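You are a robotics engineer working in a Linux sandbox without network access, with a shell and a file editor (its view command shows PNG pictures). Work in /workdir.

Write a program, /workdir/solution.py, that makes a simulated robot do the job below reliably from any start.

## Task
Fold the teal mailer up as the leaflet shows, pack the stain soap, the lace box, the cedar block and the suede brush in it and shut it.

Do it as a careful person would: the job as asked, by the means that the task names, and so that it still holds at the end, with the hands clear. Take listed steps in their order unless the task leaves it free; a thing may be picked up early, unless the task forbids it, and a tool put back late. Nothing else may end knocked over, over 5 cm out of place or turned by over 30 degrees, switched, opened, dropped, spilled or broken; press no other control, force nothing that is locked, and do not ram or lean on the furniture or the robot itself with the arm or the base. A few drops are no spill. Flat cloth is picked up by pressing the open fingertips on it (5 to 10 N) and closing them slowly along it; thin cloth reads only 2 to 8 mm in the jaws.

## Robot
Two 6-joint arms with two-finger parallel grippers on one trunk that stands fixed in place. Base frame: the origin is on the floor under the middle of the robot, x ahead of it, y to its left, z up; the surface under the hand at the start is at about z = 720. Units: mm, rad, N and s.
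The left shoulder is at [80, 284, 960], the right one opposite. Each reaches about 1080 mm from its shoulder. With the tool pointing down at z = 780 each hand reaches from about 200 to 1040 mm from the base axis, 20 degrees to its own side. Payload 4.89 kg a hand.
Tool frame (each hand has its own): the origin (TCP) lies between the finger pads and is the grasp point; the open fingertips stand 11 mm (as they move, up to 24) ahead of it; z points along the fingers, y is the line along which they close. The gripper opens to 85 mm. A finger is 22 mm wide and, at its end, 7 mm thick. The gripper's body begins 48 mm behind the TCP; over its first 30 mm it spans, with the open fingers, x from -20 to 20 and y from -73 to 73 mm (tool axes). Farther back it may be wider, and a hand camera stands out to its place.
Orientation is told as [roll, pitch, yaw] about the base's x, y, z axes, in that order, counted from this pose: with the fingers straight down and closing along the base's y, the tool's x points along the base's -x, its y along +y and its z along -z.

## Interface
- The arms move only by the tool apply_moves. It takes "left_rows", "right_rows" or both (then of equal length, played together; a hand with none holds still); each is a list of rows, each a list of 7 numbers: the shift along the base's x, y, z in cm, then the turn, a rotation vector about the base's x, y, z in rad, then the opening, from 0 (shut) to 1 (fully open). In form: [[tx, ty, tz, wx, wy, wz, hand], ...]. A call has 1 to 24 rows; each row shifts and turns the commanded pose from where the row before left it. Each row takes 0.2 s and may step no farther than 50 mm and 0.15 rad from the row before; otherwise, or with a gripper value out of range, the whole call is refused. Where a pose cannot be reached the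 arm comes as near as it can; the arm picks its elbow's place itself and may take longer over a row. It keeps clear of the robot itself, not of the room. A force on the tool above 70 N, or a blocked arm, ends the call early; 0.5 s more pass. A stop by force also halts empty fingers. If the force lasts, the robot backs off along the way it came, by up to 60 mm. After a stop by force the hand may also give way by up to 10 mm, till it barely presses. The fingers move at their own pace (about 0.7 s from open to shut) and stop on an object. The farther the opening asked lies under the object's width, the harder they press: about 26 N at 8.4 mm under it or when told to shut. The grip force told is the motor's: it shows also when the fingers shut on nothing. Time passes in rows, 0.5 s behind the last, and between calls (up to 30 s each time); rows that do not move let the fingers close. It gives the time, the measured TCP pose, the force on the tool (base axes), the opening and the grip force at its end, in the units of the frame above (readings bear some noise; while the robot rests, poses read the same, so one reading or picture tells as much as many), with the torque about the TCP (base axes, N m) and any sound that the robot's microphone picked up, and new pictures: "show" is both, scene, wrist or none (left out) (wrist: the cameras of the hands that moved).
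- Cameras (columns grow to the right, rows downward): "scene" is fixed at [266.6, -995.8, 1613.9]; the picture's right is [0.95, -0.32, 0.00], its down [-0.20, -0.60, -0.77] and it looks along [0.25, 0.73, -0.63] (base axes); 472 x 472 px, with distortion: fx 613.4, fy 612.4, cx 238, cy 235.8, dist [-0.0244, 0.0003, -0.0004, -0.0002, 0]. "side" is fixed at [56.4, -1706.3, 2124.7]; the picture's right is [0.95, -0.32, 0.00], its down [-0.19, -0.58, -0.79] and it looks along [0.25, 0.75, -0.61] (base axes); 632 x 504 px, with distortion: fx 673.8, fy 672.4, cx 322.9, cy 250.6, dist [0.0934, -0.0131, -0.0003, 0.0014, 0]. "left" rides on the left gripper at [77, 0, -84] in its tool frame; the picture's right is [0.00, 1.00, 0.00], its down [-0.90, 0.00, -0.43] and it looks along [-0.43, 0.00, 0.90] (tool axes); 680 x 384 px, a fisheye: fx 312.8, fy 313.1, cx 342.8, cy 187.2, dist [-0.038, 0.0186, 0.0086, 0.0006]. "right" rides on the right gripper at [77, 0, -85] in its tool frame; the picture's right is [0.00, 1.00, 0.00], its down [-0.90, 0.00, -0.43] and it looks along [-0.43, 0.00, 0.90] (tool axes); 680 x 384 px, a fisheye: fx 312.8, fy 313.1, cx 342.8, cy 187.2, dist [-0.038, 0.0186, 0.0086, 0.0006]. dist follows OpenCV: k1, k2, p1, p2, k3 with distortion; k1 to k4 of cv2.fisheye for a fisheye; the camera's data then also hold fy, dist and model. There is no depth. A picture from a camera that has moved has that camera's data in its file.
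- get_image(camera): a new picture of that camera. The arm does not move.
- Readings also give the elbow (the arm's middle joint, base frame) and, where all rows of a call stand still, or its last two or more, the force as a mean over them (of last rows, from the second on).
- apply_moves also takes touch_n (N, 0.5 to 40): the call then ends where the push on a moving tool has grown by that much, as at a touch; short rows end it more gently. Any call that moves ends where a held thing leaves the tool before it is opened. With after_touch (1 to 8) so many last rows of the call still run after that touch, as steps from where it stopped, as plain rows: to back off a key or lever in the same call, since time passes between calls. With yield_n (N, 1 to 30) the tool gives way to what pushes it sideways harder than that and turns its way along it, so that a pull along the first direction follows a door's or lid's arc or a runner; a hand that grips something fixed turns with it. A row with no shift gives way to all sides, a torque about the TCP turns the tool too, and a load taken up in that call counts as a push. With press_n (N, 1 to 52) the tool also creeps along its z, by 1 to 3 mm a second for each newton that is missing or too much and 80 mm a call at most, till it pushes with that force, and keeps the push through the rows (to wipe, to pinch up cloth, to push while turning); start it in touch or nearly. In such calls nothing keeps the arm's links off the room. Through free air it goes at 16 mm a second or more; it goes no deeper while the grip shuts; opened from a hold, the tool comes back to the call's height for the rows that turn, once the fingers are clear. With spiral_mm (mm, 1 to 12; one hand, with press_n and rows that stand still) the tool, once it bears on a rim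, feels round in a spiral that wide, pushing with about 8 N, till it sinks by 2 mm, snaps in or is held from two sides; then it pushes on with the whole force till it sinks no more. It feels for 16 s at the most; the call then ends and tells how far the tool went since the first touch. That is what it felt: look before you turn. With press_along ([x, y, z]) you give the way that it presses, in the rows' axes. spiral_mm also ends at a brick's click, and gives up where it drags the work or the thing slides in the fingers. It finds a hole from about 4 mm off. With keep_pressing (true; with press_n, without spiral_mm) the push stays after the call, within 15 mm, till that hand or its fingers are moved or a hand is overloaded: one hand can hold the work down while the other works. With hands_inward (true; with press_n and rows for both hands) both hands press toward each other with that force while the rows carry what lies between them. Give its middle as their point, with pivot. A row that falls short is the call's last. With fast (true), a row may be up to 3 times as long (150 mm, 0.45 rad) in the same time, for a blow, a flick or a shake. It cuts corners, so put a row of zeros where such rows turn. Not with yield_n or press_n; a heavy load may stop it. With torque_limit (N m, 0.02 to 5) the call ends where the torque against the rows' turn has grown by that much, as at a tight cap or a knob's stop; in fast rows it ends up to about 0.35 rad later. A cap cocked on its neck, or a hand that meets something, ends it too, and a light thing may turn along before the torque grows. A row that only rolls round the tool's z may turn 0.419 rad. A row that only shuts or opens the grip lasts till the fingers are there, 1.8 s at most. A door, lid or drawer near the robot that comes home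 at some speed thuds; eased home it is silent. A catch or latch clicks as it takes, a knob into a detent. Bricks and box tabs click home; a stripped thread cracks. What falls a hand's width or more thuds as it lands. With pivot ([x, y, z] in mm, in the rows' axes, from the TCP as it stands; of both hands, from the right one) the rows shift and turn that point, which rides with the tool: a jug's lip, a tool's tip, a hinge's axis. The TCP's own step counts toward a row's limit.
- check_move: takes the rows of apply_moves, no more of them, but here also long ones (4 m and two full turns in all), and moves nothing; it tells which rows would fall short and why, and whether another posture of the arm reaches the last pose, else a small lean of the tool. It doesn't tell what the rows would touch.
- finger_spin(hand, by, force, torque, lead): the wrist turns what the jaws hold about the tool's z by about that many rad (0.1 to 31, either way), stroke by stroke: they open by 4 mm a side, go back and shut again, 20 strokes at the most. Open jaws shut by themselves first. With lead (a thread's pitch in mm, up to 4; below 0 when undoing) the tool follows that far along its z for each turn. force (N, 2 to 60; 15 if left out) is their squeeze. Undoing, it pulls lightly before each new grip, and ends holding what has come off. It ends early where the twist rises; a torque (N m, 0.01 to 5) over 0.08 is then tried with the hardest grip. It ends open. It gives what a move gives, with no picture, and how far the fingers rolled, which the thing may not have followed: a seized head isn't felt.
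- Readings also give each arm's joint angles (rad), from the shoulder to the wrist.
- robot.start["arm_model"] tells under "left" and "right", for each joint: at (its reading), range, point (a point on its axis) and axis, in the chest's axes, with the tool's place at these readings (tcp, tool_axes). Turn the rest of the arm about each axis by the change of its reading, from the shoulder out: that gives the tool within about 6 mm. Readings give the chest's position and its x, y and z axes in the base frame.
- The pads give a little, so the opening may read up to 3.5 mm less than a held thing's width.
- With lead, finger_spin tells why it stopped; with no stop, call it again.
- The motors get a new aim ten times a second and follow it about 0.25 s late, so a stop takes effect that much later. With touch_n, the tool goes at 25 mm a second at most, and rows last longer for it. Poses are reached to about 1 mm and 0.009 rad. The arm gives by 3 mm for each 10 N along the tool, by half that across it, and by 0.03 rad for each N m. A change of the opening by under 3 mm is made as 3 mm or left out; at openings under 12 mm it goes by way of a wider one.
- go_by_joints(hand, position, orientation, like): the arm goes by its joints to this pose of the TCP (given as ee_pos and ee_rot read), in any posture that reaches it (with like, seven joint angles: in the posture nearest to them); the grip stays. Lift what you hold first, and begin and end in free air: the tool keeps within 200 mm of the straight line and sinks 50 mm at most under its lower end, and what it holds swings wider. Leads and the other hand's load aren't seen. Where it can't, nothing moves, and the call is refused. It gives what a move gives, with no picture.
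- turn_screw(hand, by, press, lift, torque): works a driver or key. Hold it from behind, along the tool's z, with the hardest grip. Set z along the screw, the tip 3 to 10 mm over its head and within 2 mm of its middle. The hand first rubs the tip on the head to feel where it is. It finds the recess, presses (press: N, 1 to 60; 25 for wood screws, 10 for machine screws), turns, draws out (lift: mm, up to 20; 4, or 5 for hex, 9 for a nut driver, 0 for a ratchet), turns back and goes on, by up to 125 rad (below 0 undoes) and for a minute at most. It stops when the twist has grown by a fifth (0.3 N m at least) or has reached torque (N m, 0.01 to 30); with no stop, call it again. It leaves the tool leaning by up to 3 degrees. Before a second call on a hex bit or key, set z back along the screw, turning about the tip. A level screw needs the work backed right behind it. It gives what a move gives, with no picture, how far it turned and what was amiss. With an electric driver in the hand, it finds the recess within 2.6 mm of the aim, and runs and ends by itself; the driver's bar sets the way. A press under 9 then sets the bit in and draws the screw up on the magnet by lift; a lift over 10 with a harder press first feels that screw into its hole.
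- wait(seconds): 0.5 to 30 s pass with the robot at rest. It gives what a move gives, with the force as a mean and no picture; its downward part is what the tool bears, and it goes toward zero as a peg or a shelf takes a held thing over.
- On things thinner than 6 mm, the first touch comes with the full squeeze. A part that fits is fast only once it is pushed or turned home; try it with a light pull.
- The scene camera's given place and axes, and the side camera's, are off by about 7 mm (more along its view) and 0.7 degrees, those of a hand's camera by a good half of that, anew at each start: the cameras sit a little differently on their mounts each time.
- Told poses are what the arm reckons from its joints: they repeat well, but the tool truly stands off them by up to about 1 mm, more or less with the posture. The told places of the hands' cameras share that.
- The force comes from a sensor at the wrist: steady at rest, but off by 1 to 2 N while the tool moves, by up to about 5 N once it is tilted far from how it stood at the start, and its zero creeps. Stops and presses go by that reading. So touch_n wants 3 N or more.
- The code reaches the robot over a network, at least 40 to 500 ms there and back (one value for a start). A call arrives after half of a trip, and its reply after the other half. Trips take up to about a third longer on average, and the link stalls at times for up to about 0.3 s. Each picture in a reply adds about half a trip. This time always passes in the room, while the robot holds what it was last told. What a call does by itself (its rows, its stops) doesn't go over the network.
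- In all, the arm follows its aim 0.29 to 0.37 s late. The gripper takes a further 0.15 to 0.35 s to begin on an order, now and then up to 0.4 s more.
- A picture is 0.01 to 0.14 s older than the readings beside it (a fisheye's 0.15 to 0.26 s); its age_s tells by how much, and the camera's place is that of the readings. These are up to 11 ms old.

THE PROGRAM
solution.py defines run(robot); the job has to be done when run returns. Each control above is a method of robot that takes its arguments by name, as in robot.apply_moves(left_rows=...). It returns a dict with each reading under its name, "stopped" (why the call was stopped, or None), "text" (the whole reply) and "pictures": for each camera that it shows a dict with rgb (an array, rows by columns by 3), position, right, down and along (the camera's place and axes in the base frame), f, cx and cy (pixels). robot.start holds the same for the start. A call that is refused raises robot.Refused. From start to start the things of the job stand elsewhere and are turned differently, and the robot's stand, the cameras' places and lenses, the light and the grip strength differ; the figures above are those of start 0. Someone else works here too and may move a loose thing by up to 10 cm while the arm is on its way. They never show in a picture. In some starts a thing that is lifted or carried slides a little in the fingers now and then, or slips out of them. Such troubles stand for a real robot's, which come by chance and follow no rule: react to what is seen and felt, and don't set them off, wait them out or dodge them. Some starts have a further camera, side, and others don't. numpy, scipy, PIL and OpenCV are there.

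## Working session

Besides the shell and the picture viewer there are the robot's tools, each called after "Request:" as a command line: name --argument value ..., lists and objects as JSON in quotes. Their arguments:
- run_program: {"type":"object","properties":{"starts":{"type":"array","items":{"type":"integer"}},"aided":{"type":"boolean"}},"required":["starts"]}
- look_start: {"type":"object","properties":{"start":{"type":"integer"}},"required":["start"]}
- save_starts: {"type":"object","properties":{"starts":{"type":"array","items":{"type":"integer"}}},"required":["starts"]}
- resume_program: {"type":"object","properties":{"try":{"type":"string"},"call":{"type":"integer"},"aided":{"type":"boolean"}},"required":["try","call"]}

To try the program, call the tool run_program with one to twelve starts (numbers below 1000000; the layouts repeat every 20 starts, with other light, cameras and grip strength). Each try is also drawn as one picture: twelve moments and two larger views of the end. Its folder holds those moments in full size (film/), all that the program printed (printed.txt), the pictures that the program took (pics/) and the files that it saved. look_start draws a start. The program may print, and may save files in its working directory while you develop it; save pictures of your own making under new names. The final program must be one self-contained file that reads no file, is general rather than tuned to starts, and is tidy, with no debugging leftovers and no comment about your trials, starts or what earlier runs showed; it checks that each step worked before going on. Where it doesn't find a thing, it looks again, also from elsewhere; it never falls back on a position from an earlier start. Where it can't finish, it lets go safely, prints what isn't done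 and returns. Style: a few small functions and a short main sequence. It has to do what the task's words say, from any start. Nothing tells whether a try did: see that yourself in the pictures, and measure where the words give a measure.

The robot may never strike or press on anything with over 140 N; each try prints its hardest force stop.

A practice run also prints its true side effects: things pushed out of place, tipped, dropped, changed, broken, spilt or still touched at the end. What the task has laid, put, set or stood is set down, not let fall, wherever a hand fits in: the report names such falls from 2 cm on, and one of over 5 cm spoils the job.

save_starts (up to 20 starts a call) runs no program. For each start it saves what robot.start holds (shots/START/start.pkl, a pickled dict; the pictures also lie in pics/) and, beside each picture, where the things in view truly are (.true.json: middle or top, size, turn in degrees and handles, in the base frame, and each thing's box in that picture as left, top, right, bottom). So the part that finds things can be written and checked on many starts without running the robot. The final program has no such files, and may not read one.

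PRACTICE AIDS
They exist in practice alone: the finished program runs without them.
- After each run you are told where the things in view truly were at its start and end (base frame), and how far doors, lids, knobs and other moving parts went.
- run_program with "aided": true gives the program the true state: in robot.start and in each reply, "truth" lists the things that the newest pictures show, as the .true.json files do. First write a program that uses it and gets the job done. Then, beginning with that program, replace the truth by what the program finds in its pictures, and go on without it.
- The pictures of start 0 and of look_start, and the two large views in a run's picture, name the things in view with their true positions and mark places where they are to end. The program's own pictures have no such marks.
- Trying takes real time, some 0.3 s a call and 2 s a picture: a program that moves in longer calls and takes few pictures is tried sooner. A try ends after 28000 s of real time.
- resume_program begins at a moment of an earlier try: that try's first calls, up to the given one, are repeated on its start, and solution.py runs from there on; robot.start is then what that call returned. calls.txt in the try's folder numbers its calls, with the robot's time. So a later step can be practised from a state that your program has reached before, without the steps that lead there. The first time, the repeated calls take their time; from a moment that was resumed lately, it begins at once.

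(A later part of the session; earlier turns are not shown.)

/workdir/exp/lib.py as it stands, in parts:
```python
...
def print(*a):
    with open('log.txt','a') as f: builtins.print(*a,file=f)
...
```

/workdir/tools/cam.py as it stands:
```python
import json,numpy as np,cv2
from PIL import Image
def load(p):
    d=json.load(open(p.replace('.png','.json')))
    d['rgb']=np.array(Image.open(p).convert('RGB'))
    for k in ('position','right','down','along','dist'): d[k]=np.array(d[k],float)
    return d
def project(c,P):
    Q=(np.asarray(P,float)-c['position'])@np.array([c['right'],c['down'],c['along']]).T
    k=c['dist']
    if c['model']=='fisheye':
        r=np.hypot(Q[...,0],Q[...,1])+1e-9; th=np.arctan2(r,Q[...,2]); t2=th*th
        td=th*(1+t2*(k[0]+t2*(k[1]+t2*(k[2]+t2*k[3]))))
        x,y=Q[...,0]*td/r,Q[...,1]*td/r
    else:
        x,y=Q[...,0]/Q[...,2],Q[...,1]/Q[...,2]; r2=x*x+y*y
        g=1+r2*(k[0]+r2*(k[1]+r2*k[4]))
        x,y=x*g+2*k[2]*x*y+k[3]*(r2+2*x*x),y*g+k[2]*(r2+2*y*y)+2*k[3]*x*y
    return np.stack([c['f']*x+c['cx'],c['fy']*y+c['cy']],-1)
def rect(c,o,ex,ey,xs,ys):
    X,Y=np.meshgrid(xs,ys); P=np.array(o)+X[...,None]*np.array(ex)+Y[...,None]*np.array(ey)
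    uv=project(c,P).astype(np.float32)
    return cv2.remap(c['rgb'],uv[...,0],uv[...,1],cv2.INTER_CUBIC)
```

```bash
cd /workdir && ls runs/002_start6/pics runs/003_start7/pics; cat runs/011_start7/log.txt; cat runs/012_start7/log.txt; python3 -c "
import pickle
d=pickle.load(open('shots/7/start.pkl','rb'))
print(d['arm_model'])
print(d['text'][:1500])"
```

```text
runs/002_start6/pics:
000_left.json
000_left.png
000_right.json
000_right.png
000_scene.json
000_scene.png
000_side.json
000_side.png
001_right.json
001_right.png
002_right.json
002_right.png
003_right.json
003_right.png
004_right.json
004_right.png
006_right.json
006_right.png
007_right.json
007_right.png
008_right.json
008_right.png
009_right.json
009_right.png
011_right.json
011_right.png
012_right.json
012_right.png
013_right.json
013_right.png
015_right.json
015_right.png
016_right.json
016_right.png
017_right.json
017_right.png
018_right.json
018_right.png

runs/003_start7/pics:
000_left.json
000_left.png
000_right.json
000_right.png
000_scene.json
000_scene.png
000_side.json
000_side.png
018_scene.json
018_scene.png
019_side.json
019_side.png
022_scene.json
022_scene.png
023_side.json
023_side.png
028_scene.json
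028_scene.png
029_side.json
029_side.png
z 0.137739254215262
touch t=7.9 | l tip [-0.8 29.4 10.3] F [ 2.1 -0.8  0. ] gap 85.2 | r tip [ 25.3 -87.5   3.9] F [0.1 0.1 0.2] gap 85.2
edge -106 t=19.2 | l tip [-0.2 33.2  9.5] F [ 0.5  2.9 31.2] gap 86.0 | r tip [ 25.5 -70.5   3.2] F [  1.3 -17.7   2.7] gap 85.6
[469.0, 8.0, 721.0]
arc t=21.5 | l tip [-0.2 34.3  9.6] F [ 0.6  4.4 30.6] gap 86.0 | r tip [ 25.6 -64.9  25.3] F [  2.4 -19.1   2.8] gap 85.6
22.7
arc t=23.5 | l tip [-0.2 34.4  9.5] F [ 0.7  5.1 30.1] gap 86.0 | r tip [ 25.3 -51.2  44.5] F [  1.6 -18.7  13.1] gap 85.6
46.6
free #19 [470.0, 8.0, 721.0] -86.0 0 FW=19
fold 60 t=32.0 | l tip [-0.1 34.5  9.6] F [ 0.7  4.5 30.7] gap 86.0 | r tip [ 25.5 -91.6  38.9] F [ 2.6 -4.  -2.6] gap 0.0
held #24 [470.0, 8.0, 721.0] -86.0 0 FW=62
free #26 [470.0, 8.0, 721.0] -86.0 0 FW=40
fold 75 t=36.3 | l tip [-0.1 34.5  9.6] F [ 0.8  4.4 30.8] gap 86.0 | r tip [ 25.2 -81.2  43.7] F [-0.9 -3.8 -2.5] gap 0.0
held #28 [470.0, 8.0, 721.0] -86.0 0 FW=73
free #30 [470.0, 8.0, 721.0] -86.0 0 FW=39
fold 90 t=41.7 | l tip [-0.1 34.4  9.5] F [ 0.9  4.3 30.8] gap 86.0 | r tip [ 24.7 -69.5  46.7] F [-0.3 -3.7 -0.9] gap 0.0
held #32 [470.0, 8.0, 721.0] -86.0 0 FW=85
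free #34 [470.0, 8.0, 721.0] -86.0 0 FW=43
later #35 [470.0, 8.0, 721.0] -86.0 0 FW=43
after hold t=91.7 | l tip [-0.1 34.   9.5] F [ 0.9  3.2 31.1] gap 86.4 | r tip [ 24.8 -68.4  46.7] F [ 0.3 -3.1 -1.5] gap 0.0
free2 #38 [470.0, 8.0, 721.0] -86.0 0 FW=50
fold 105 t=97.6 | l tip [-0.1 34.   9.5] F [ 1.1  3.2 31.3] gap 86.4 | r tip [ 24.3 -56.9  46.3] F [ 0.3 -3.7  0.9] gap 0.0
held #40 [470.0, 8.0, 721.0] -86.0 0 FW=98
free #42 [470.0, 8.0, 721.0] -86.0 0 FW=53
fold 120 t=104.8 | l tip [-0.2 33.9  9.5] F [ 1.2  3.1 31.1] gap 86.4 | r tip [ 24.7 -46.9  42. ] F [-0.6 -3.   2. ] gap 0.0
held #44 [470.0, 8.0, 721.0] -86.0 0 FW=110
free #46 [470.0, 8.0, 721.0] -86.0 0 FW=59
fold 135 t=112.6 | l tip [-0.2 33.8  9.5] F [ 1.   3.1 31.3] gap 86.4 | r tip [ 24.6 -36.3  35.1] F [-0.1 -2.5  3.2] gap 0.0
held #48 [470.0, 8.0, 721.0] -86.0 0 FW=124
free #50 [470.0, 8.0, 721.0] -86.0 0 FW=66
later #51 [470.0, 8.0, 721.0] -86.0 0 FW=66
after hold t=165.1 | l tip [ 0.2 33.5  9.4] F [ 0.2  2.3 31.4] gap 86.4 | r tip [ 24.5 -36.4  34.8] F [-0.1 -1.9  2.4] gap 0.0
free2 #54 [469.0, 8.0, 721.0] -86.0 0 FW=74
fold 150 t=174.0 | l tip [ 0.1 33.4  9.4] F [ 0.5  2.5 31.3] gap 86.4 | r tip [ 24.1 -29.3  28.5] F [ 1.2 -3.4  7.4] gap 0.0
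held #56 [469.0, 8.0, 721.0] -86.0 0 FW=138 LFE=-6 RFE=-6
free #58 [469.0, 8.0, 721.0] -86.0 0 FW=78 LFE=-1 RFE=-1
fold 165 t=183.7 | l tip [ 0.1 33.4  9.3] F [ 0.5  2.6 31.2] gap 86.4 | r tip [ 24.1 -25.3  22.9] F [ 3.7 -7.1 19.8] gap 0.0
held #60 [469.0, 8.0, 721.0] -86.0 0 FW=148 LFE=-29 RFE=-29
free #62 [469.0, 8.0, 721.0] -86.0 0 FW=83 LFE=-15 RFE=-15
fold 110 t=33.5 | l tip [-0.  28.5  9.2] F [ 0.7  4.7 30.3] gap 86.0 | r tip [ 25.4 -54.9  44.2] F [ 0.5 -3.6 -1.6] gap 0.0
held #6 [470.0, 8.0, 721.0] -86.0 0 FW=107
free after 0 #8 [470.0, 8.0, 721.0] -86.0 0 FW=54
fold 110 t=39.7 | l tip [-0.  28.5  9.2] F [ 0.9  4.5 30.3] gap 86.0 | r tip [ 25.5 -55.   44.4] F [-0.7 -4.2 -0.9] gap 0.0
held #10 [470.0, 8.0, 721.0] -86.0 0 FW=106
free after 0 #12 [470.0, 8.0, 721.0] -86.0 0 FW=58
fold 110 t=45.9 | l tip [-0.  28.4  9.2] F [ 0.8  4.4 30.6] gap 86.0 | r tip [ 25.5 -55.   44.4] F [-0.6 -3.8 -0.9] gap 0.0
held #14 [470.0, 8.0, 721.0] -86.0 0 FW=107
free after 0 #16 [470.0, 8.0, 721.0] -86.0 0 FW=60
free after 5 #19 [470.0, 8.0, 721.0] -86.0 0 FW=62
free after 10 #22 [470.0, 8.0, 721.0] -86.0 0 FW=62
free after 20 #25 [470.0, 8.0, 721.0] -86.0 0 FW=63
free after 30 #28 [470.0, 8.0, 721.0] -86.0 0 FW=63
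fold 110 t=204.6 | l tip [ 0.  27.4  9.4] F [ 0.5  2.6 31.3] gap 86.4 | r tip [ 25.2 -54.6  44.5] F [ 0.  -3.7 -1.4] gap 0.0
held #30 [470.0, 8.0, 721.0] -86.0 0 FW=108
free after 60 #32 [470.0, 8.0, 721.0] -86.0 0 FW=63
later #33 [470.0, 8.0, 721.0] -86.0 0 FW=63
fold 140 t=242.4 | l tip [-0.  27.2  9.4] F [ 0.5  2.2 31.1] gap 86.4 | r tip [ 25.5 -34.8  33.3] F [ 0.7 -3.2  3.4] gap 0.0
held #35 [470.0, 8.0, 721.0] -86.0 0 FW=134
free after 0 #37 [470.0, 8.0, 721.0] -86.0 0 FW=71 LFE=-1 RFE=-1
free after 10 #40 [470.0, 8.0, 721.0] -86.0 0 FW=80 LFE=-1 RFE=-1
free after 30 #43 [470.0, 8.0, 721.0] -86.0 0 FW=80 LFE=-1 RFE=-1
fold 140 t=366.8 | l tip [ 0.1 27.1  9.3] F [-0.2  2.  30.9] gap 86.8 | r tip [ 25.4 -34.9  32.4] F [ 0.2 -3.6  1.3] gap 0.0
held #45 [470.0, 8.0, 721.0] -86.0 0 FW=135 LFE=-1 RFE=-1
free after 60 #47 [470.0, 8.0, 721.0] -86.0 0 FW=80 LFE=-1 RFE=-1
later #48 [470.0, 8.0, 721.0] -86.0 0 FW=80 LFE=-1 RFE=-1
{'left': {'at': [-0.5517, 0.07837, 0.0, 1.88513, 1.96315, 1.57062, -0.55187], 'range': [[-2.96706, 2.96706], [-1.65806, 1.95477], [0.0, 0.0], [0.03491, 2.86234], [-1.15192, 4.76475], [-2.96706, 2.96706], [-3.05433, 3.05433]], 'point': [[60.0, 420.0, 0.0], [132.3, 302.5, 0.0], [132.3, 302.5, 0.0], [92.0, 431.5, 423.7], [400.4, 621.3, 273.6], [467.0, 513.2, 273.6], [552.1, 565.5, 173.6]], 'axis': [[0.0, 0.0, -1.0], [-0.5242, 0.8516, 0.0], [0.0, 0.0, 0.0], [-0.5242, 0.8516, 0.0], [0.5242, -0.8516, 0.0], [0.8516, 0.5242, -0.0005], [0.0003, 0.0005, 1.0]], 'slides': [False, False, False, False, False, False, False], 'tcp': [552.1, 565.5, 31.5], 'tool_axes': [[-1.0, 0.0, 0.0003], [0.0, 1.0, -0.0005], [-0.0003, -0.0005, -1.0]]}, 'right': {'at': [0.49114, 0.38258, 0.0, 1.4303, 1.81392, 1.57097, 0.49096], 'range': [[-2.96706, 2.96706], [-1.65806, 1.95477], [0.0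, 0.0], [0.03491, 2.86234], [-1.15192, 4.76475], [-2.96706, 2.96706], [-3.05433, 3.05433]], 'point': [[60.0, -420.0, 0.0], [-5.1, -298.3, 0.0], [-5.1, -298.3, 0.0], [196.6, -339.0, 394.3], [532.2, -159.5, 300.2], [472.3, -47.5, 300.2], [560.6, -0.3, 200.3]], 'axis': [[0.0, 0.0, 1.0], [-0.4716, 0.8818, 0.0], [0.0, 0.0, 0.0], [-0.4716, 0.8818, 0.0], [0.4716, -0.8818, 0.0], [-0.8818, -0.4716, -0.0009], [0.0009, 0.0002, -1.0]], 'slides': [False, False, False, False, False, False, False], 'tcp': [560.7, -0.3, 58.3], 'tool_axes': [[-1.0, -0.0001, -0.0009], [-0.0001, 1.0, 0.0002], [0.0009, 0.0002, -1.0]]}}
time: 0.0
left_ee_pos: [552.2, 565.5, 991.5]
left_ee_rot: [0.0, 0.0, 0.0]
left_contact_force: [0.0, 0.0, 0.0]
left_moment: [0.0, 0.0, 0.0]
left_finger_gap: 85.2
left_gripper_force: 0.1
left_joint angles: [-0.552, 0.079, 0.0, 1.885, 1.963, 1.571, -0.552]
left_elbow: [92.0, 431.0, 1384.0]
right_ee_pos: [560.7, -0.2, 1018.1]
right_ee_rot: [0.0, -0.002, 0.0]
right_contact_force: [0.0, 0.0, 0.0]
right_moment: [0.0, 0.0, 0.0]
right_finger_gap: 85.2
right_gripper_force: 0.1
right_joint angles: [0.49, 0.382, 0.0, 1.431, 1.813, 1.571, 0.49]
right_elbow: [196.9, -339.2, 1354.0]
chest position: [0.1, 0.1, 960.1]
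chest axes: [[1.0, 0.0, 0.0], [0.0, 1.0, 0.0], [0.0, 0.0, 1.0]]
```

View /workdir/runs/011_start7/film.png

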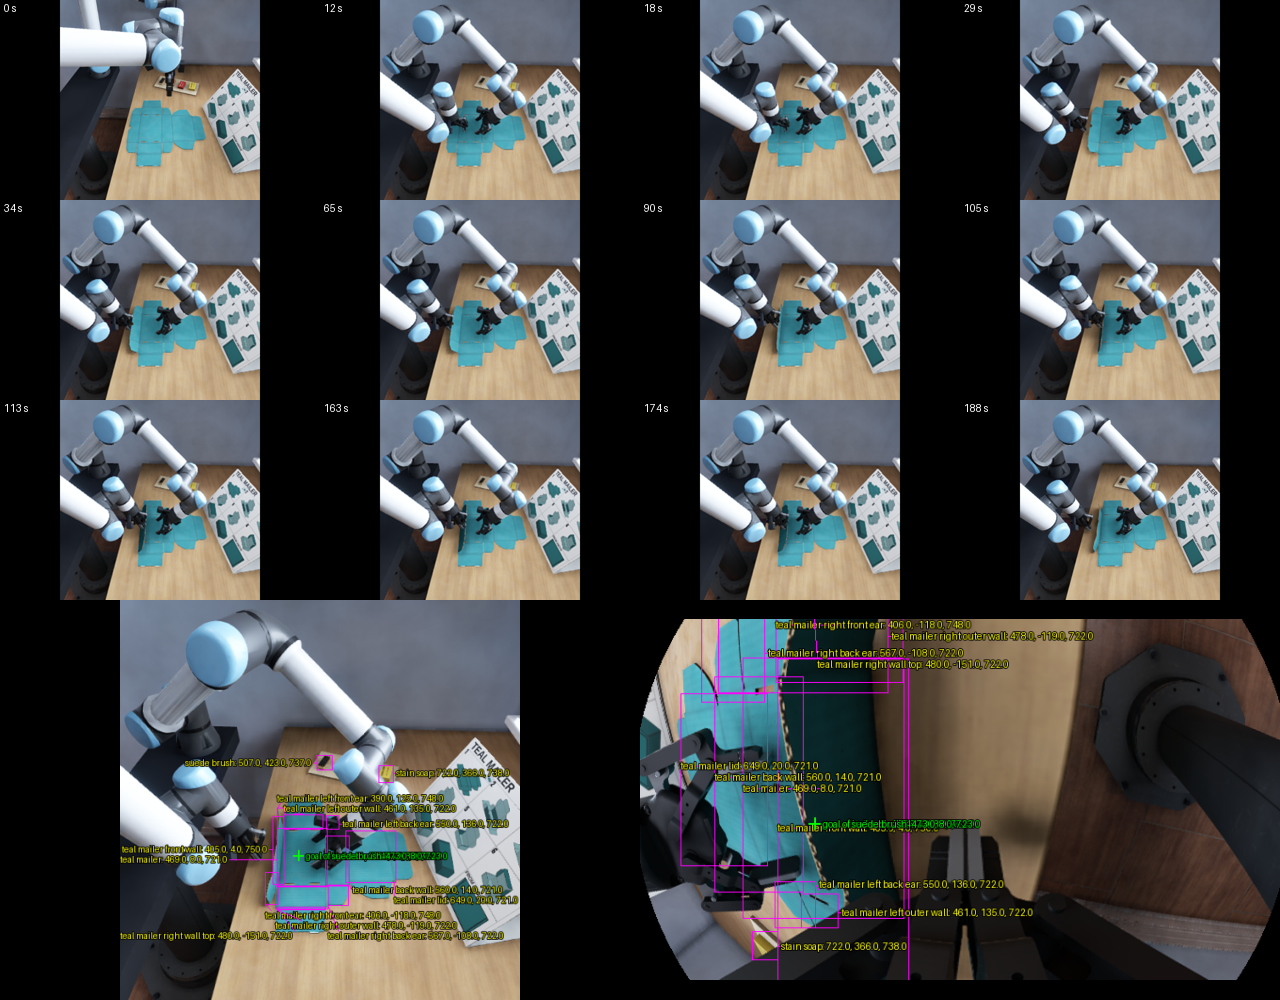

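```bash
cd /workdir && cat tools/parts.py; cat runs/002_start6/calls.txt | cut -c1-150; python3 - <<'E'
import sys; sys.path.insert(0,'tools')
from cam import *
import glob
for f in sorted(glob.glob('runs/002_start6/pics/*right.png')):
    c=load(f); print(f[-13:],c['position'],np.round(c['along'],2))
print(json.load(open('shots/6/pics/000_side.true.json'))['things'][0])
E
```

```text
import json,glob,pickle,numpy as np,collections
acc=collections.defaultdict(list)
for s in range(20):
    T={}
    for f in glob.glob(f'shots/{s}/pics/*.true.json'):
        for t in json.load(open(f))['things']: T[t['name']]=t
    m=T['teal mailer']; c=np.array(m['centre']); 
    ax=[t['axis'] for n,t in T.items() if n.endswith('back wall') or n.endswith(' lid')]
    a=np.radians(m['yaw']); R=np.array([[np.cos(a),-np.sin(a),0],[np.sin(a),np.cos(a),0],[0,0,1]])
    for n,t in T.items():
        if 'pivot' in t:
            acc[n].append(np.r_[(np.array(t['centre'])-c)@R,(np.array(t['pivot'])-c)@R,np.array(t['axis'])@R,t['shut_open'],(np.array(t.get('handles',[c])[0])-c)@R])
        elif 'inside' in n: acc[n].append((np.array(t['top'])-c)@R)
np.set_printoptions(precision=1,suppress=True,linewidth=200)
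for n,v in acc.items(): print(n,len(v),np.mean(v,0),'sd',np.std(v,0).max().round(1))
1 1.6 s apply_moves
2 2.9 s apply_moves
3 4.3 s apply_moves
4 5.5 s apply_moves
5 7.0 s apply_moves
6 8.2 s apply_moves
7 10.0 s apply_moves
8 11.9 s apply_moves
9 13.5 s apply_moves
10 15.9 s apply_moves
11 17.1 s apply_moves
12 19.0 s apply_moves
13 20.2 s apply_moves
14 21.6 s apply_moves
15 22.9 s apply_moves
000_right.png [ 464.5 -143.5 1063.1] [ 0.43 -0.   -0.9 ]
001_right.png [ 606.3 -177.9 1009.6] [ 0.01  0.   -1.  ]
002_right.png [ 606.4 -176.5  909.5] [ 0.01 -0.   -1.  ]
003_right.png [ 606.2 -301.2  909.7] [ 0.01 -0.   -1.  ]
004_right.png [ 525.1 -300.8  909.4] [ 0.01 -0.   -1.  ]
006_right.png [ 686.6 -300.9  910.7] [ 0.  0. -1.]
007_right.png [ 765.8 -280.1  910. ] [ 0.   -0.01 -1.  ]
008_right.png [ 765.6 -177.7  908.9] [ 0.01  0.   -1.  ]
009_right.png [ 525.3 -177.4  910.1] [ 0.01  0.   -1.  ]
011_right.png [ 606.8 -176.3 1059.7] [ 0. -0. -1.]
012_right.png [ 689.9 -100.8  983.2] [ 0.84 -0.   -0.55]
013_right.png [719.2 -61.1 982.3] [ 0.84 -0.   -0.54]
015_right.png [ 719.7 -251.8  982. ] [ 0.84  0.   -0.54]
016_right.png [ 719.4 -251.4  903.6] [ 0.84  0.   -0.54]
017_right.png [ 719.8 -150.   902.4] [ 0.84 -0.01 -0.54]
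018_right.png [719.5 -40.8 902.4] [ 0.84 -0.   -0.54]
{'name': 'teal mailer', 'centre': [641.0, -176.0, 721.0], 'size': [196.0, 123.0, 3.0], 'yaw': -93.0, 'tilt': 0, 'foot_top_z': [720.0, 723.0], 'box': [271, 316, 333, 388]}
```

```bash
cd /workdir && python3 - <<'E'
import sys; sys.path.insert(0,'tools')
from cam import *
a=np.radians(-93); eu=np.array([np.cos(a),np.sin(a),0]); ev=np.array([-np.sin(a),np.cos(a),0]); o=[641,-176,723]
ims=[]
for f,(u0,u1,v0,v1) in (('007',(30,170,100,300)),('004',(60,235,-130,70))):
    c=load(f'runs/002_start6/pics/{f}_right.png'); S=4
    im=rect(c,o,eu,ev,np.arange(u0,u1,1/S),np.arange(v1,v0,-1/S)).copy()
    for u in range(u0,u1,10):
        for v in range(v1,v0,-10):
            cv2.circle(im,((u-u0)*S,(v1-v)*S),2 if u%50==0 and v%50==0 else 1,(255,0,0),-1)
            if u%50==0 and v%50==0: cv2.putText(im,f'{u},{v}',((u-u0)*S+3,(v1-v)*S-3),0,.4,(255,0,0))
    ims.append(im)
Image.fromarray(np.hstack(ims)).save('out/m.png')
E
```

```text
(no output)
```

View /workdir/out/m.png

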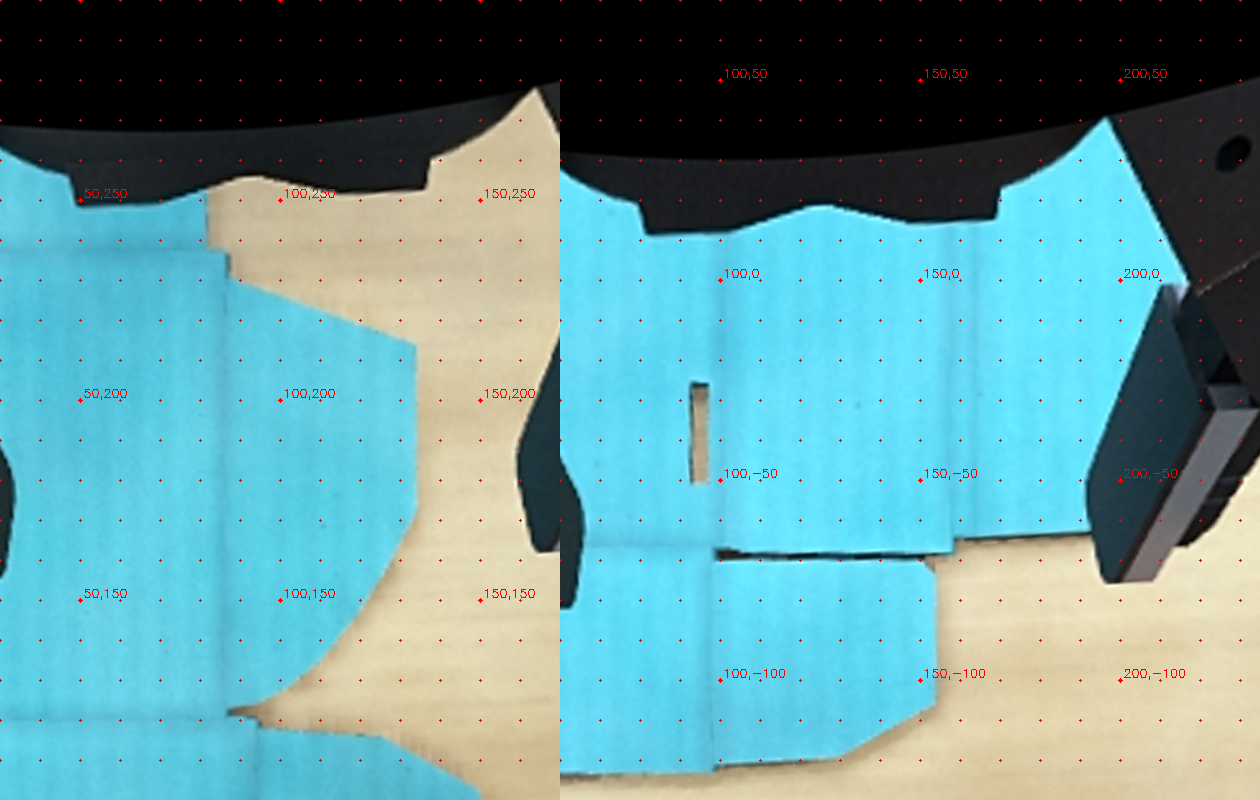

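```bash
mkdir -p /workdir/sim && cd /workdir && cat > sim/fake.py <<'E'
"""Rough local stand-in for the robot: two floating compliant grippers, card with plastic creases."""
import numpy as np, mujoco, cv2, copy
from scipy.spatial.transform import Rotation as Rot
DOWN=np.diag([-1.,1,-1])
def rectp(u0,u1,v0,v1): return [(u0,v0),(u1,v0),(u1,v1),(u0,v1)]
def panels():
    P=[('floor',None,(0,0),None,rectp(-98.2,98.2,-61.5,61.5),0),
       ('front wall','floor',(0,-61.5),(-1,0),rectp(-95,95,-119,-61.5),190),
       ('back wall','floor',(0,61.5),(1,0),rectp(-95,95,61.5,119.7),190),
       ('lid','back wall',(0,119.7),(1,0),rectp(-87,87,119.7,239.3),174),
       ('tuck flap','lid',(0,239.3),(1,0),[(-82,239.3),(82,239.3),(82,272),(77,284),(65,290),(-65,290),(-77,284),(-82,272)],164)]
    for s,n in((1,'right'),(-1,'left')):
        m=lambda L,t=1:[(s*u,t*v) for u,v in L]
        ear=[(95,64),(148,64),(151,67),(151,102),(127,115),(95,118)]
        P+=[(n+' front ear','front wall',(s*95,-90),(0,-s),m(ear,-1),54),
            (n+' back ear','back wall',(s*95,90),(0,-s),m(ear),54),
            (n+' outer wall','floor',(s*98.3,0),(0,-s),m(rectp(98.3,156.7,-61.5,61.5)),123),
            (n+' wall top',n+' outer wall',(s*156.7,0),(0,-s),m(rectp(156.7,163.4,-58,58)),116),
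            (n+' inner wall',n+' wall top',(s*163.4,0),(0,-s),m([(163.4,-58),(218,-55),(218,55),(163.4,58)]),116),
            (n+' lid wing','lid',(s*87,175),(0,-s),m([(87,122),(97,125),(107,132),(116,142),(124,153),(130,164),(134,172),(134,214),(87,231)]),109)]
    return P
f=lambda *a:' '.join('%.6g'%x for x in a)
def ext(gap):
    y=37-(85-gap)/2; return 11+np.sqrt(57.5**2-y*y)-44
class Refused(Exception): pass
class Fake:
    Refused=Refused
    def __init__(s,pos=(464,-100),yaw=-90,mu_t=.5,mu_f=.9,mu_c=.5,my=.95,seed=0,goods=None,noise=.3):
        s.P=panels(); s.rng=np.random.default_rng(seed); s.noise=noise
        assets=''
        def body(n):
            nonlocal assets
            p=[q for q in s.P if q[0]==n][0]; o=np.array(p[2]); pts=np.array(p[4])-o
            assets+=f'<mesh name="{n}" vertex="{f(*[c for q in pts for z in(-1.5,1.5) for c in(q[0]/1e3,q[1]/1e3,z/1e3)])}"/>'
            if len(pts)==4 and 'inner' not in n:
                g=f'type="box" pos="{f(*pts.mean(0)/1e3,0)}" size="{f(*np.ptp(pts,axis=0)/2e3,.0015)}"'
            else: g=f'type="mesh" mesh="{n}"'
            if p[1] is None: x=f'<body name="{n}" pos="{f(pos[0]/1e3,pos[1]/1e3,.7215)}" euler="0 0 {yaw}"><freejoint name="box"/>'
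            else:
                po=np.array([q for q in s.P if q[0]==p[1]][0][2])
                x=f'<body name="{n}" pos="{f(*(o-po)/1e3,0)}"><joint name="{n}" axis="{f(*p[3],0)}" range="-100 178" armature="2e-5" damping="{p[5]*2e-5}" stiffness="1"/>'
            x+=f'<geom name="{n}" {g} density="170" friction="{mu_c}" contype="1" conaffinity="7"/>'
            if 'inner' in n: x+=f'<site name="{n}" pos="{f(np.sign(o[0])*.0546,0,0)}"/>'
            if n=='floor': x+='<site name="rs" pos=".0916 0 .0038"/><site name="ls" pos="-.0916 0 .0038"/>'
            return x+''.join(body(q[0]) for q in s.P if q[1]==n)+'</body>'
        card=body('floor'); hands=''; eq=''; act=''
        for h,bit,oth in(('left',2,4),('right',4,2)):
            G=lambda n,a:f'<geom name="{h} {n}" {a} contype="{bit}" conaffinity="{oth|1}" priority="1" friction="{mu_f}" mass="0.001"/>'
            x=f'<body name="{h}" gravcomp="1"><inertial pos="0 0 0" mass="1" diaginertia=".003 .003 .003"/>'
            for i,a in enumerate(('1 0 0','0 1 0','0 0 1')): x+=f'<joint name="{h}{i}" type="slide" axis="{a}" stiffness="{(5500,5500,3500)[i]}" damping="150"/>'
            x+=f'<joint name="{h}b" type="ball" stiffness="33" damping=".8"/>'
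            x+=G('palm','type="box" pos="0 0 -.075" size=".02 .036 .027"')+G('body','type="cylinder" pos="0 0 -.175" size=".038 .095"')
            x+=G('cam','type="box" pos=".0815 0 -.098" size=".0165 .016 .016"')+G('arm','type="box" pos=".05 0 -.117" size=".035 .012 .004"')+G('box2','type="box" pos="-.045 0 -.101" size=".012 .017 .019"')
            x+=G('wrist','type="sphere" pos="0 0 -.242" size=".06"')
            for k,t in(('a',1),('b',-1)):
                x+=f'<body name="{h}{k}" gravcomp="1"><inertial pos="0 0 0" mass=".1" diaginertia="1e-4 1e-4 1e-4"/><joint name="{h}{k}y" type="slide" axis="0 {t} 0" damping="60" range="0 .0427"/><joint name="{h}{k}z" type="slide" axis="0 0 1" stiffness="50000" damping="100"/>'
                x+=G(k+'pad',f'type="box" pos="0 {t*.0035} -.01875" size=".011 .0035 .01875"')
                vs=[(xx,t*y,-z) for xx in(-.0135,.0135) for y,z in((.004,.034),(.009,.034),(.030,.047),(.030,.056),(.004,.049))]
                assets+=f'<mesh name="{h}{k}f" vertex="{f(*np.ravel(vs))}"/>'
                x+=G(k+'fol',f'type="mesh" mesh="{h}{k}f"')+'</body>'
                x+=G(k+'link','type="box" pos=".001 .001 0" euler="10 0 0" size=".02 .005 .033"')+G(k+'coup','type="box" pos=".001 .001 0" euler="10 0 0" size=".0135 .005 .033"')
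                act+=f'<position name="{h}{k}" joint="{h}{k}y" kp="6000" forcerange="-26 26"/>'
            eq+=f'<joint joint1="{h}ay" joint2="{h}by" solref=".004 1" solimp=".99 .999 .001"/>'
            hands+=x+'</body>'
        s.goods=goods or {}
        gx=''.join(f'<body name="{n}" pos="{f(*np.array(p)/1e3)}" euler="0 0 {yw}"><freejoint/><geom name="{n}" type="box" size="{f(*np.array(sz)/2e3)}" mass=".035" friction=".5" contype="1" conaffinity="7"/></body>' for n,(p,yw,sz) in s.goods.items())
        xml=f'''<mujoco><option timestep=".001" integrator="implicitfast" cone="elliptic" impratio="10" noslip_iterations="0"><flag multiccd="enable"/></option>
        <default><geom solref=".004 1" solimp=".98 .999 .0005"/></default><asset>{assets}</asset><worldbody>
        <geom name="table" type="plane" pos="0 0 .72" size="2 2 .1" friction="{mu_t}" contype="1" conaffinity="7"/>{card}{hands}{gx}</worldbody>
        <equality>{eq}<connect name="right" site1="right inner wall" site2="rs" active="false" solref=".01 1"/><connect name="left" site1="left inner wall" site2="ls" active="false" solref=".01 1"/></equality><actuator>{act}</actuator></mujoco>'''
        s.m=mujoco.MjModel.from_xml_string(xml); s.d=mujoco.MjData(s.m); m=s.m
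        s.hn=[p[0] for p in s.P[1:]]; s.hj=np.array([m.joint(n).id for n in s.hn]); s.hq=m.jnt_qposadr[s.hj]
        s.My=np.array([p[5] for p in s.P[1:]])*my*1e-3; s.mx=np.zeros(len(s.hn)); s.rest=np.zeros(len(s.hn))
        s.cmd={'left':(np.array([500,400,1000.]),DOWN.copy()),'right':(np.array([500,-400,1000.]),DOWN.copy())}; s.g={'left':85.,'right':85.}; s.gc=dict(s.g)
        for h in s.cmd:
            s.aim(h,*s.cmd[h]); a=m.joint(h+'0').qposadr[0]; s.d.qpos[a:a+7]=m.qpos_spring[a:a+7]
            for k in 'ab': s.d.joint(h+k+'y').qpos=.0425; s.d.joint(h+k+'z').qpos=.011
        s.hits={}; s.frames=[]; s.tag=''; s.sound=[]; s.fmax=0
        for i in range(10): s.tick()
        s.start=s.reply(None,True)
    def aim(s,h,p,R):
        a=s.m.joint(h+'0').qposadr[0]; s.m.qpos_spring[a:a+3]=p/1e3; s.m.qpos_spring[a+3:a+7]=np.roll(Rot.from_matrix(R).as_quat(),1)
    def gap(s,h): return 1e3*float(s.d.joint(h+'ay').qpos[0]+s.d.joint(h+'by').qpos[0])
    def tick(s):
        m,d=s.m,s.d
        th=np.degrees(d.qpos[s.hq]); s.mx=np.maximum(s.mx,abs(th))
        rng=np.maximum(10,s.mx*(1-.5*(1-np.exp(-s.mx/30)))*np.minimum(1,s.mx/20)); e=th-s.rest
        s.rest+=np.sign(e)*np.maximum(0,abs(e)-rng)+np.sign(e)*np.maximum(0,abs(e)-.82*rng)*.02/5
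        m.jnt_stiffness[s.hj]=s.My/np.radians(rng); m.qpos_spring[s.hq]=np.radians(s.rest)
        for h in s.g:
            s.g[h]+=np.clip(s.gc[h]-s.g[h],-2.4,2.4); gap=np.clip(s.gap(h),0,85); e=ext(gap)
            for k,t in(('a',1),('b',-1)):
                d.actuator(h+k).ctrl=s.g[h]/2e3-(.005 if s.gc[h]<1 and s.g[h]<1 else 0); m.qpos_spring[m.joint(h+k+'z').qposadr[0]]=e/1e3
                for n,A,B in(('link',(gap/2+8,e-44),(13,-77)),('coup',(gap/2+26,e-51),(57+11*gap/85,-62-22*gap/85))):
                    g=m.geom(f'{h} {k}{n}'); A=np.array(A); B=np.array(B); c=(A+B)/2; v=A-B; an=-np.arctan2(t*v[0],v[1])
                    g.pos=[0,t*c[0]/1e3,c[1]/1e3]; g.size[2]=np.hypot(*v)/2e3+.002; g.quat=[np.cos(an/2),np.sin(an/2),0,0]
            if not d.eq_active[m.equality(h).id] and np.linalg.norm(d.site(h+' inner wall').xpos-d.site(h[0]+'s').xpos)<.002 and d.time>1:
                d.eq_active[m.equality(h).id]=1; s.sound.append('click')
        m.opt.disableflags|=mujoco.mjtDisableBit.mjDSBL_MIDPHASE
        mujoco.mj_step(m,d,20); mujoco.mj_rnePostConstraint(m,d)
        F=np.zeros(6)
        for i in range(d.ncon):
            a,b=m.geom(d.contact[i].geom1).name,m.geom(d.contact[i].geom2).name
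            ha,hb=[x.split()[-1] in('palm','body','cam','arm','box2','wrist') or x[-3:] in('fol','ink','oup') for x in(a,b)]
            if ha or hb or (a.endswith('pad') and b.endswith('pad')):
                mujoco.mj_contactForce(m,d,i,F)
                if F[0]>.05: k=(s.tag,a,b); s.hits[k]=max(s.hits.get(k,0),round(F[0],1))
    def force(s,h): return sum(s.d.cfrc_ext[s.m.body(h+k).id][3:] for k in('','a','b')).copy()
    def pose(s,h): b=s.d.body(h); return b.xpos*1e3,b.xmat.reshape(3,3).copy()
    def truth(s):
        b=s.d.body('floor'); R=b.xmat.reshape(3,3)
        T=[dict(name='teal mailer',centre=list(b.xpos*1e3),yaw=np.degrees(np.arctan2(R[1,0],R[0,0])),tilt=np.degrees(np.arccos(min(1,R[2,2]))))]
        T+=[dict(name='teal mailer '+n,now=np.degrees(s.d.qpos[q])) for n,q in zip(s.hn,s.hq)]
        for n,g in s.goods.items():
            b=s.d.body(n); R=b.xmat.reshape(3,3); T.append(dict(name=n,centre=list(b.xpos*1e3),yaw=np.degrees(np.arctan2(R[1,0],R[0,0])),size=g[2]))
        return T
    def reply(s,stopped,pics):
        r=dict(time=s.d.time,stopped=stopped,text=' '.join(s.sound),pictures={c:None for c in('left','right','scene','side')},truth=s.truth()); s.sound=[]
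        for h in s.cmd:
            p,R=s.pose(h); r[h+'_ee_pos']=list(p); r[h+'_ee_rot']=list(Rot.from_matrix(R@DOWN).as_euler('xyz'))
            r[h+'_contact_force']=list(s.force(h)); r[h+'_finger_gap']=s.gap(h)
        return r
    def apply_moves(s,left_rows=None,right_rows=None,touch_n=None,show=None):
        rows={h:r for h,r in(('left',left_rows),('right',right_rows)) if r}; N=len(next(iter(rows.values()))); assert N<=24
        F0={h:s.force(h) for h in rows}; stopped=None; off={h:s.rng.normal(size=3)*s.noise for h in rows}
        for i in range(N):
            n=10; base=dict(s.cmd)
            for h,r in rows.items():
                assert np.linalg.norm(r[i][:3])<=5 and np.linalg.norm(r[i][3:6])<=.15; s.gc[h]=85*r[i][6]
                if touch_n: n=max(n,int(np.linalg.norm(r[i][:3])*10/.5))
            for k in range(1,n+1):
                for h,r in rows.items():
                    s.cmd[h]=(base[h][0]+np.array(r[i][:3])*10*k/n,Rot.from_rotvec(np.array(r[i][3:6])*k/n).as_matrix()@base[h][1])
                    s.aim(h,s.cmd[h][0]+off[h],s.cmd[h][1])
                s.tick()
                for h in rows:
                    F=s.force(h); s.fmax=max(s.fmax,np.linalg.norm(F))
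                    if touch_n and np.linalg.norm(F-F0[h])>touch_n: stopped='touch, as was asked'
                    if np.linalg.norm(F)>70: stopped='force'
                if stopped: break
            if stopped: break
            if not any(any(r[i][:6]) for r in rows.values()):
                while any(abs(s.g[h]-s.gc[h])>.1 for h in s.g): s.tick()
        if stopped:
            for h in s.cmd: s.cmd[h]=s.pose(h); s.aim(h,*s.cmd[h])
        for k in range(25): s.tick()
        return s.reply(stopped,show)
    def wait(s,seconds):
        for k in range(int(seconds*50)): s.tick()
        return s.reply(None,0)
    def get_image(s,camera): return s.reply(None,1)
    def save(s): return dict(q=s.d.qpos.copy(),t=s.d.time,eq=s.d.eq_active.copy(),mx=s.mx.copy(),rest=s.rest.copy(),cmd=copy.deepcopy(s.cmd),g=dict(s.g),gc=dict(s.gc))
    def load(s,S):
        s.d.qpos[:]=S['q']; s.d.time=S['t']; s.d.eq_active[:]=S['eq']; s.mx=S['mx'].copy(); s.rest=S['rest'].copy(); s.cmd=copy.deepcopy(S['cmd']); s.g=dict(S['g']); s.gc=dict(S['gc'])
        for h in s.cmd: s.aim(h,*s.cmd[h])
        s.tick(); s.start=s.reply(None,1)
    def snap(s,label='',az=0,el=0,at=(0,0,90),sc=1.1,size=(400,330)):
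        """az 0: looking along +v; az 90: from the right, looking along -u"""
        m,d=s.m,s.d; b=d.body('floor'); B=Rot.from_euler('z',np.arctan2(b.xmat[3],b.xmat[0])).as_matrix(); o=np.r_[b.xpos[:2]*1e3,720]
        V=Rot.from_euler('XZ',[el,-az],degrees=True).as_matrix(); im=np.full((size[1],size[0],3),255,np.uint8); L=[]
        for i in range(1,m.ngeom):
            t=m.geom_type[i]; z=m.geom_size[i]
            if t==7: k=m.geom_dataid[i]; v=m.mesh_vert[m.mesh_vertadr[k]:m.mesh_vertadr[k]+m.mesh_vertnum[k]]
            elif t==6: v=np.array([[a,b_,c] for a in(-1,1) for b_ in(-1,1) for c in(-1,1)])*z
            elif t==5: v=np.array([[z[0]*np.cos(a),z[0]*np.sin(a),c*z[1]] for a in np.arange(12)*np.pi/6 for c in(-1,1)])
            else: v=np.array([[np.cos(a)*np.cos(c),np.sin(a)*np.cos(c),np.sin(c)] for a in np.arange(12)*np.pi/6 for c in np.arange(-3,4)*np.pi/6])*z[0]
            q=(((v@d.geom_xmat[i].reshape(3,3).T+d.geom_xpos[i])*1e3-o)@B-at)@V.T; n=m.geom(i).name
            col=(170,150,20) if n in s.hn or n=='floor' else (0,140,220) if n in s.goods else (60,60,220) if n.startswith('right') else (70,70,70)
            L.append((-q[:,1].mean(),cv2.convexHull((np.c_[size[0]/2+q[:,0]*sc,size[1]/2-q[:,2]*sc]*8).astype(np.int32)),col))
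        for _,hull,col in sorted(L,key=lambda x:x[0]):
            ov=im.copy(); cv2.fillConvexPoly(ov,hull,col,cv2.LINE_AA,3); im=cv2.addWeighted(ov,.25,im,.75,0); cv2.polylines(im,[hull],True,col,1,cv2.LINE_AA,3)
        cv2.putText(im,label,(3,13),0,.45,(0,0,0)); cv2.rectangle(im,(0,0),size,(0,0,0)); s.frames.append(im)
    def film(s,path,nc=4):
        F=s.frames+[np.zeros_like(s.frames[0])]*(-len(s.frames)%nc)
        cv2.imwrite(path,np.vstack([np.hstack(F[i:i+nc]) for i in range(0,len(F),nc)]))
E
python3 - <<'E'
import sys,time; sys.path.insert(0,'/workdir/sim')
from fake import *
r=Fake(); t=time.time(); r.wait(5); print(time.time()-t, r.truth()[0], r.hits, r.m.body('floor').subtreemass)
E
```

```text
0.41679811477661133 {'name': 'teal mailer', 'centre': [np.float64(463.99998338339805), np.float64(-100.00000396419433), np.float64(721.4998461162827)], 'yaw': np.float64(-89.99999525572827), 'tilt': np.float64(1.076567604966661e-05)} {} [0.06227651]
```

```bash
mkdir -p /workdir/src && cd /workdir && cat > src/motion.py <<'E'
import cv2
import numpy as np
from scipy.spatial.transform import Rotation

LEFT, RIGHT = -1, 1
NAME = {LEFT: "left", RIGHT: "right"}
U, V, Z = np.eye(3)
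DOWN = np.diag([-1.0, 1.0, -1.0])
OPEN = 85.0


class Failed(Exception):
    """A step that cannot be finished."""


def turn(axis, degrees):
    return Rotation.from_rotvec(np.radians(degrees) * np.asarray(axis, float)).as_matrix()


def polar(first, second, degrees):
    """The unit vector that lies so many degrees from the first towards the second."""
    return first * np.cos(np.radians(degrees)) + second * np.sin(np.radians(degrees))


def finger_reach(gap):
    """How far the fingertips stand ahead of the TCP at this opening."""
    return np.sqrt(57.5 ** 2 - (gap / 2 - 5.5) ** 2) - 33


class Frame:
    """A place and heading on the table: for the mailer u runs along it, v to the lid, z up."""

    def __init__(self, origin, yaw):
        self.origin, self.yaw, self.axes = np.array(origin, float), yaw, turn(Z, yaw)

    def world(self, point):
        return self.origin + np.asarray(point) @ self.axes.T

    def local(self, point):
        return (np.asarray(point) - self.origin) @ self.axes

    def pose(self, tip, gap=0.0, yaw=0.0, lean=0 * U, pad=0 * U):
        """A hand pose with the fingertips' middle, or the tip of the pad on side `pad`, at `tip`.

        At yaw 0 the fingers close along u. The hand's body leans towards `lean` (degrees)."""
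        axes = turn(np.cross(Z, lean), 1) @ turn(Z, 90 + yaw) @ DOWN
        offset = axes @ [0, np.sign(axes[:, 1] @ pad) * gap / 2, finger_reach(gap)]
        return self.world(tip - offset), self.axes @ axes, gap


class Hands:
    """Moves both hands through lists of poses (TCP, axes, opening)."""

    def __init__(self, robot):
        self.robot, self.reply = robot, robot.start
        self.aim = {side: self.pose(side) for side in NAME}

    def read(self, side, what):
        return np.array(self.reply[f"{NAME[side]}_{what}"], float)

    def pose(self, side):
        axes = Rotation.from_euler("xyz", self.read(side, "ee_rot")).as_matrix() @ DOWN
        return self.read(side, "ee_pos"), axes, float(np.clip(self.read(side, "finger_gap"), 0, OPEN))

    def force(self, side):
        return self.read(side, "contact_force")

    def move(self, ways, step=45.0, **options):
        """Plays the hands' ways together. True if a touch ended them."""
        rows = {side: [] for side in ways}
        for i in range(max(map(len, ways.values()))):
            legs = {}
            for side, way in ways.items():
                (p0, r0, g0), (p1, r1, g1) = self.aim[side], way[min(i, len(way) - 1)]
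                legs[side] = p1 - p0, Rotation.from_matrix(r1 @ r0.T).as_rotvec(), g0, g1
                self.aim[side] = p1, r1, g1
            count = 1 + int(max(max(np.linalg.norm(d) / step, np.linalg.norm(w) / 0.145)
                                for d, w, _, _ in legs.values()))
            for side, (d, w, g0, g1) in legs.items():
                rows[side] += [[*(d / count / 10).tolist(), *(w / count).tolist(), float(g / OPEN)]
                               for g in np.linspace(g0, g1, count + 1)[1:]]
        for i in range(0, len(rows[side]), 24):
            part = {NAME[side] + "_rows": rows[side][i:i + 24] for side in rows}
            self.reply = self.robot.apply_moves(**part, **options)
            if self.reply["stopped"]:
                self.aim = {side: (*self.pose(side)[:2], self.aim[side][2]) for side in NAME}
                if "as was asked" not in self.reply["stopped"]:
                    raise Failed(self.reply["stopped"])
                return True
        return False

    def go(self, side, *poses, **options):
        return self.move({side: poses}, **options)

    def shifted(self, side, shift, gap=None):
        position, axes, opening = self.aim[side]
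        return position + shift, axes, opening if gap is None else gap

    def push(self, side, way, newtons, zero):
        """Moves a hand on along `way` until it pushes that hard. False if it meets nothing."""
        for _ in range(8):
            missing = newtons + (self.force(side) - zero) @ way
            if missing < 0.08 * newtons:
                return True
            self.go(side, self.shifted(side, way * min(0.3 * missing + 0.3, 4)))
        return False

    def wait(self, seconds):
        self.reply = self.robot.wait(seconds=seconds)
E
cat > src/job.py <<'E'


def above(pose, height):
    return pose[0] + height * Z, pose[1], pose[2]


class Job:
    def __init__(self, robot):
        self.hands = Hands(robot)
        self.box = None

    def rest(self, side):
        """Where a hand waits, beside and above the mailer."""
        return self.box.pose(side * 230 * U - 40 * V + 190 * Z, OPEN, side * 45)

    def pin(self, side, pose, newtons):
        """Presses the mailer on the table with the fingertips."""
        hands = self.hands
        hands.go(side, above(pose, 6))
        zero = hands.force(side)
        hands.go(side, above(pose, -0.2 * newtons), step=6)
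        if not hands.push(side, -Z, newtons, zero):
            raise Failed("no hold on the mailer")

    def peel(self, side, holder, grip, out, hinge, edge, yaw):
        """Butts a finger pad against a flat panel's edge. Gives the poses along the panel's swing."""
        hands, box = self.hands, self.box

        def pad(point, gap=OPEN, lean=0 * U):
            return box.pose(point, gap, yaw, 5 * out + lean, out)

        hands.move({side: [pad((edge + 9) * out + 70 * Z), pad((edge + 9) * out + 6 * Z)],
                    holder: [above(grip, 80), above(grip, 6)]})
        zero = hands.force(side)
        if not hands.go(side, pad((edge + 9) * out - 8 * Z), touch_n=4):
            raise Failed("no table beside the mailer")
        low = hands.aim[side][0][2] - pad(0 * U)[0][2] - 0.8
        self.pin(holder, grip, 32)
        hands.go(side, pad((edge + 9) * out + low * Z), pad((edge - 5) * out + low * Z), step=5)
        dbg(self, 'edge')
        if not hands.push(side, box.axes @ -out, 17, zero):
            raise Failed("the finger missed the panel's edge")
        dbg(self, 'pushed')
        radius = edge + box.local(hands.aim[side][0]) @ out - box.local(pad(edge * out)[0]) @ out - hinge
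        arc = [pad(hinge * out + low * Z + radius * polar(out, Z, a)) for a in range(5, 51, 5)]
        return pad, arc

    def front_wall(self):
        hands, box = self.hands, self.box
        grip = box.pose(28 * V + 3 * Z, OPEN, 0, 42 * V)
        pad, arc = self.peel(RIGHT, LEFT, grip, -V, 60.5, 119, 90)
        hands.go(RIGHT, *arc)
        dbg(self, 'arc')
        way = []
        for a in range(60, 139, 6):
            share = min(1, (a - 54) / 50)
            point = -61.5 * V + 1.5 * Z + 46 * polar(-V, Z, a) + 1.5 * polar(-V, Z, a - 90) + 45 * share * U
            way.append(pad(point - 45 * share * U, OPEN - 55 * share, 15 * share * U - 8 * share * V))
        hands.go(RIGHT, *way)
        dbg(self, 'over')
        hands.wait(10)
        dbg(self, 'held')
        hands.go(RIGHT, hands.shifted(RIGHT, box.axes @ (-12 * V + 30 * Z)), pad(-90 * V + 80 * Z, 50, 15 * U))
        hands.move({RIGHT: [self.rest(RIGHT)], LEFT: [above(grip, 60)]})
        dbg(self, 'front done')
E
cat > src/dev.py <<'E'


import builtins
np.set_printoptions(precision=1, suppress=True, linewidth=200)
TRUTH = {}
def log(*a):
    if LOCAL: builtins.print(*a)
    else:
        with open('log.txt', 'a') as f: builtins.print(*a, file=f)
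def short(k):
    k = k.replace('teal mailer ', '')
    return ''.join(w[0] for w in k.split()).upper() if k != 'lid' else 'LID'
def dbg(job, tag, cams=(), az=None):
    h = job.hands; T = {t['name']: t for t in h.reply.get('truth') or []} if LOCAL else {}
    if not LOCAL:
        for c in cams or DBG.get(tag, ()):
            T.update({t['name']: t for t in h.robot.get_image(camera=c).get('truth') or []})
    TRUTH.update(T); b = job.box; s = '%-10s t=%.0f' % (tag, h.reply['time'])
    for side in NAME:
        p, R, g = h.pose(side); s += ' |%s %s F%s g%.0f' % (NAME[side][0], b.local(p + R[:, 2] * finger_reach(g)).round().astype(int), h.force(side) @ b.axes, g)
    if 'teal mailer' in T:
        m = T['teal mailer']; s += ' |box %s %.1f tilt %.0f' % (b.local(m['centre'])[:2], m['yaw'] - b.yaw, m['tilt'])
    s += ' ' + ' '.join('%s=%.0f' % (short(k), t['now']) for k, t in sorted(T.items()) if 'now' in t and abs(t['now']) > 1)
    if 'click' in h.reply['text']: s += ' CLICK'
    log(s)
    if LOCAL:
        h.robot.tag = tag
        for v in VIEWS.get(tag, ()): h.robot.snap(tag, *v)
def see(job):
    r = job.hands.robot
    T = {t['name']: t for t in r.start.get('truth') or []} if job.box is None else {}
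    if not T or 'teal mailer' not in T:
        for c in ('scene', 'right', 'left', 'side'):
            T.update({t['name']: t for t in r.get_image(camera=c).get('truth') or []})
            if 'teal mailer' in T: break
    TRUTH.update(T)
    if 'teal mailer' in T:
        m = T['teal mailer']; job.box = Frame([*m['centre'][:2], 720], m['yaw'])
LOCAL = False; VIEWS = {}; DBG = {}
E
cat > sim/go.py <<'E'
import sys,pickle,os; sys.path.insert(0,'/workdir/sim')
from fake import Fake
def setup(load=None,views={},**kw):
    G={}
    exec(''.join(open(f'/workdir/src/{n}.py').read() for n in('motion','job','dev')),G); G['LOCAL']=True; G['VIEWS']=views
    r=Fake(**kw)
    if load: r.load(pickle.load(open(f'/workdir/sim/{load}.pkl','rb')))
    j=G['Job'](r); G['see'](j); return G,r,j
def finish(r,save=None,nc=4):
    if save: pickle.dump(r.save(),open(f'/workdir/sim/{save}.pkl','wb'))
    for k,v in r.hits.items(): print('  HIT',k,v)
    if r.frames: r.film('/workdir/out/m.png',nc)
E
cat > sim/t1.py <<'E'
from go import *
G,r,j=setup(views={k:[(90,0)] for k in('pushed','arc','over','front done')})
try: j.front_wall()
finally: finish(r,'s1')
E
cd sim && python3 t1.py
```

```text
edge       t=7 |l [ 0 28 10] F[ 0.3  1.2 48.1] g85 |r [  0 -75   4] F[ -0.  -19.    2.5] g85 |box [0. 0.] 0.0 tilt 0 
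pushed     t=7 |l [ 0 28 10] F[ 0.3  1.2 48.1] g85 |r [  0 -75   4] F[ -0.  -19.    2.5] g85 |box [0. 0.] 0.0 tilt 0 
arc        t=10 |l [ 0 28 10] F[ 0.1  2.7 48.1] g85 |r [  0 -55  48] F[  0.6 -14.4  11.9] g85 |box [-0.   0.4] -0.0 tilt 0 FW=49
over       t=13 |l [ 0 28 10] F[-0.   6.4 48. ] g85 |r [  1 -18  45] F[  0.1 -28.8  28.7] g32 |box [0.  0.7] 0.0 tilt 0 FW=128 LFE=-7 RFE=-7
held       t=23 |l [ 0 29 10] F[-0.6 12.9 47.9] g85 |r [  1 -18  44] F[  0.7 -26.4  25.4] g32 |box [0.  2.2] 0.1 tilt 0 FW=127 LFE=-6 RFE=-6
front done t=26 |l [ 0 28 63] F[0. 0. 0.] g85 |r [230 -40 190] F[0. 0. 0.] g85 |box [0.1 1.4] 0.0 tilt 0 FW=73
  HIT ('arc', 'left cam', 'right bcoup') 12.3
  HIT ('over', 'left cam', 'right bcoup') 12.0
  HIT ('held', 'left cam', 'right bcoup') 9.6
```

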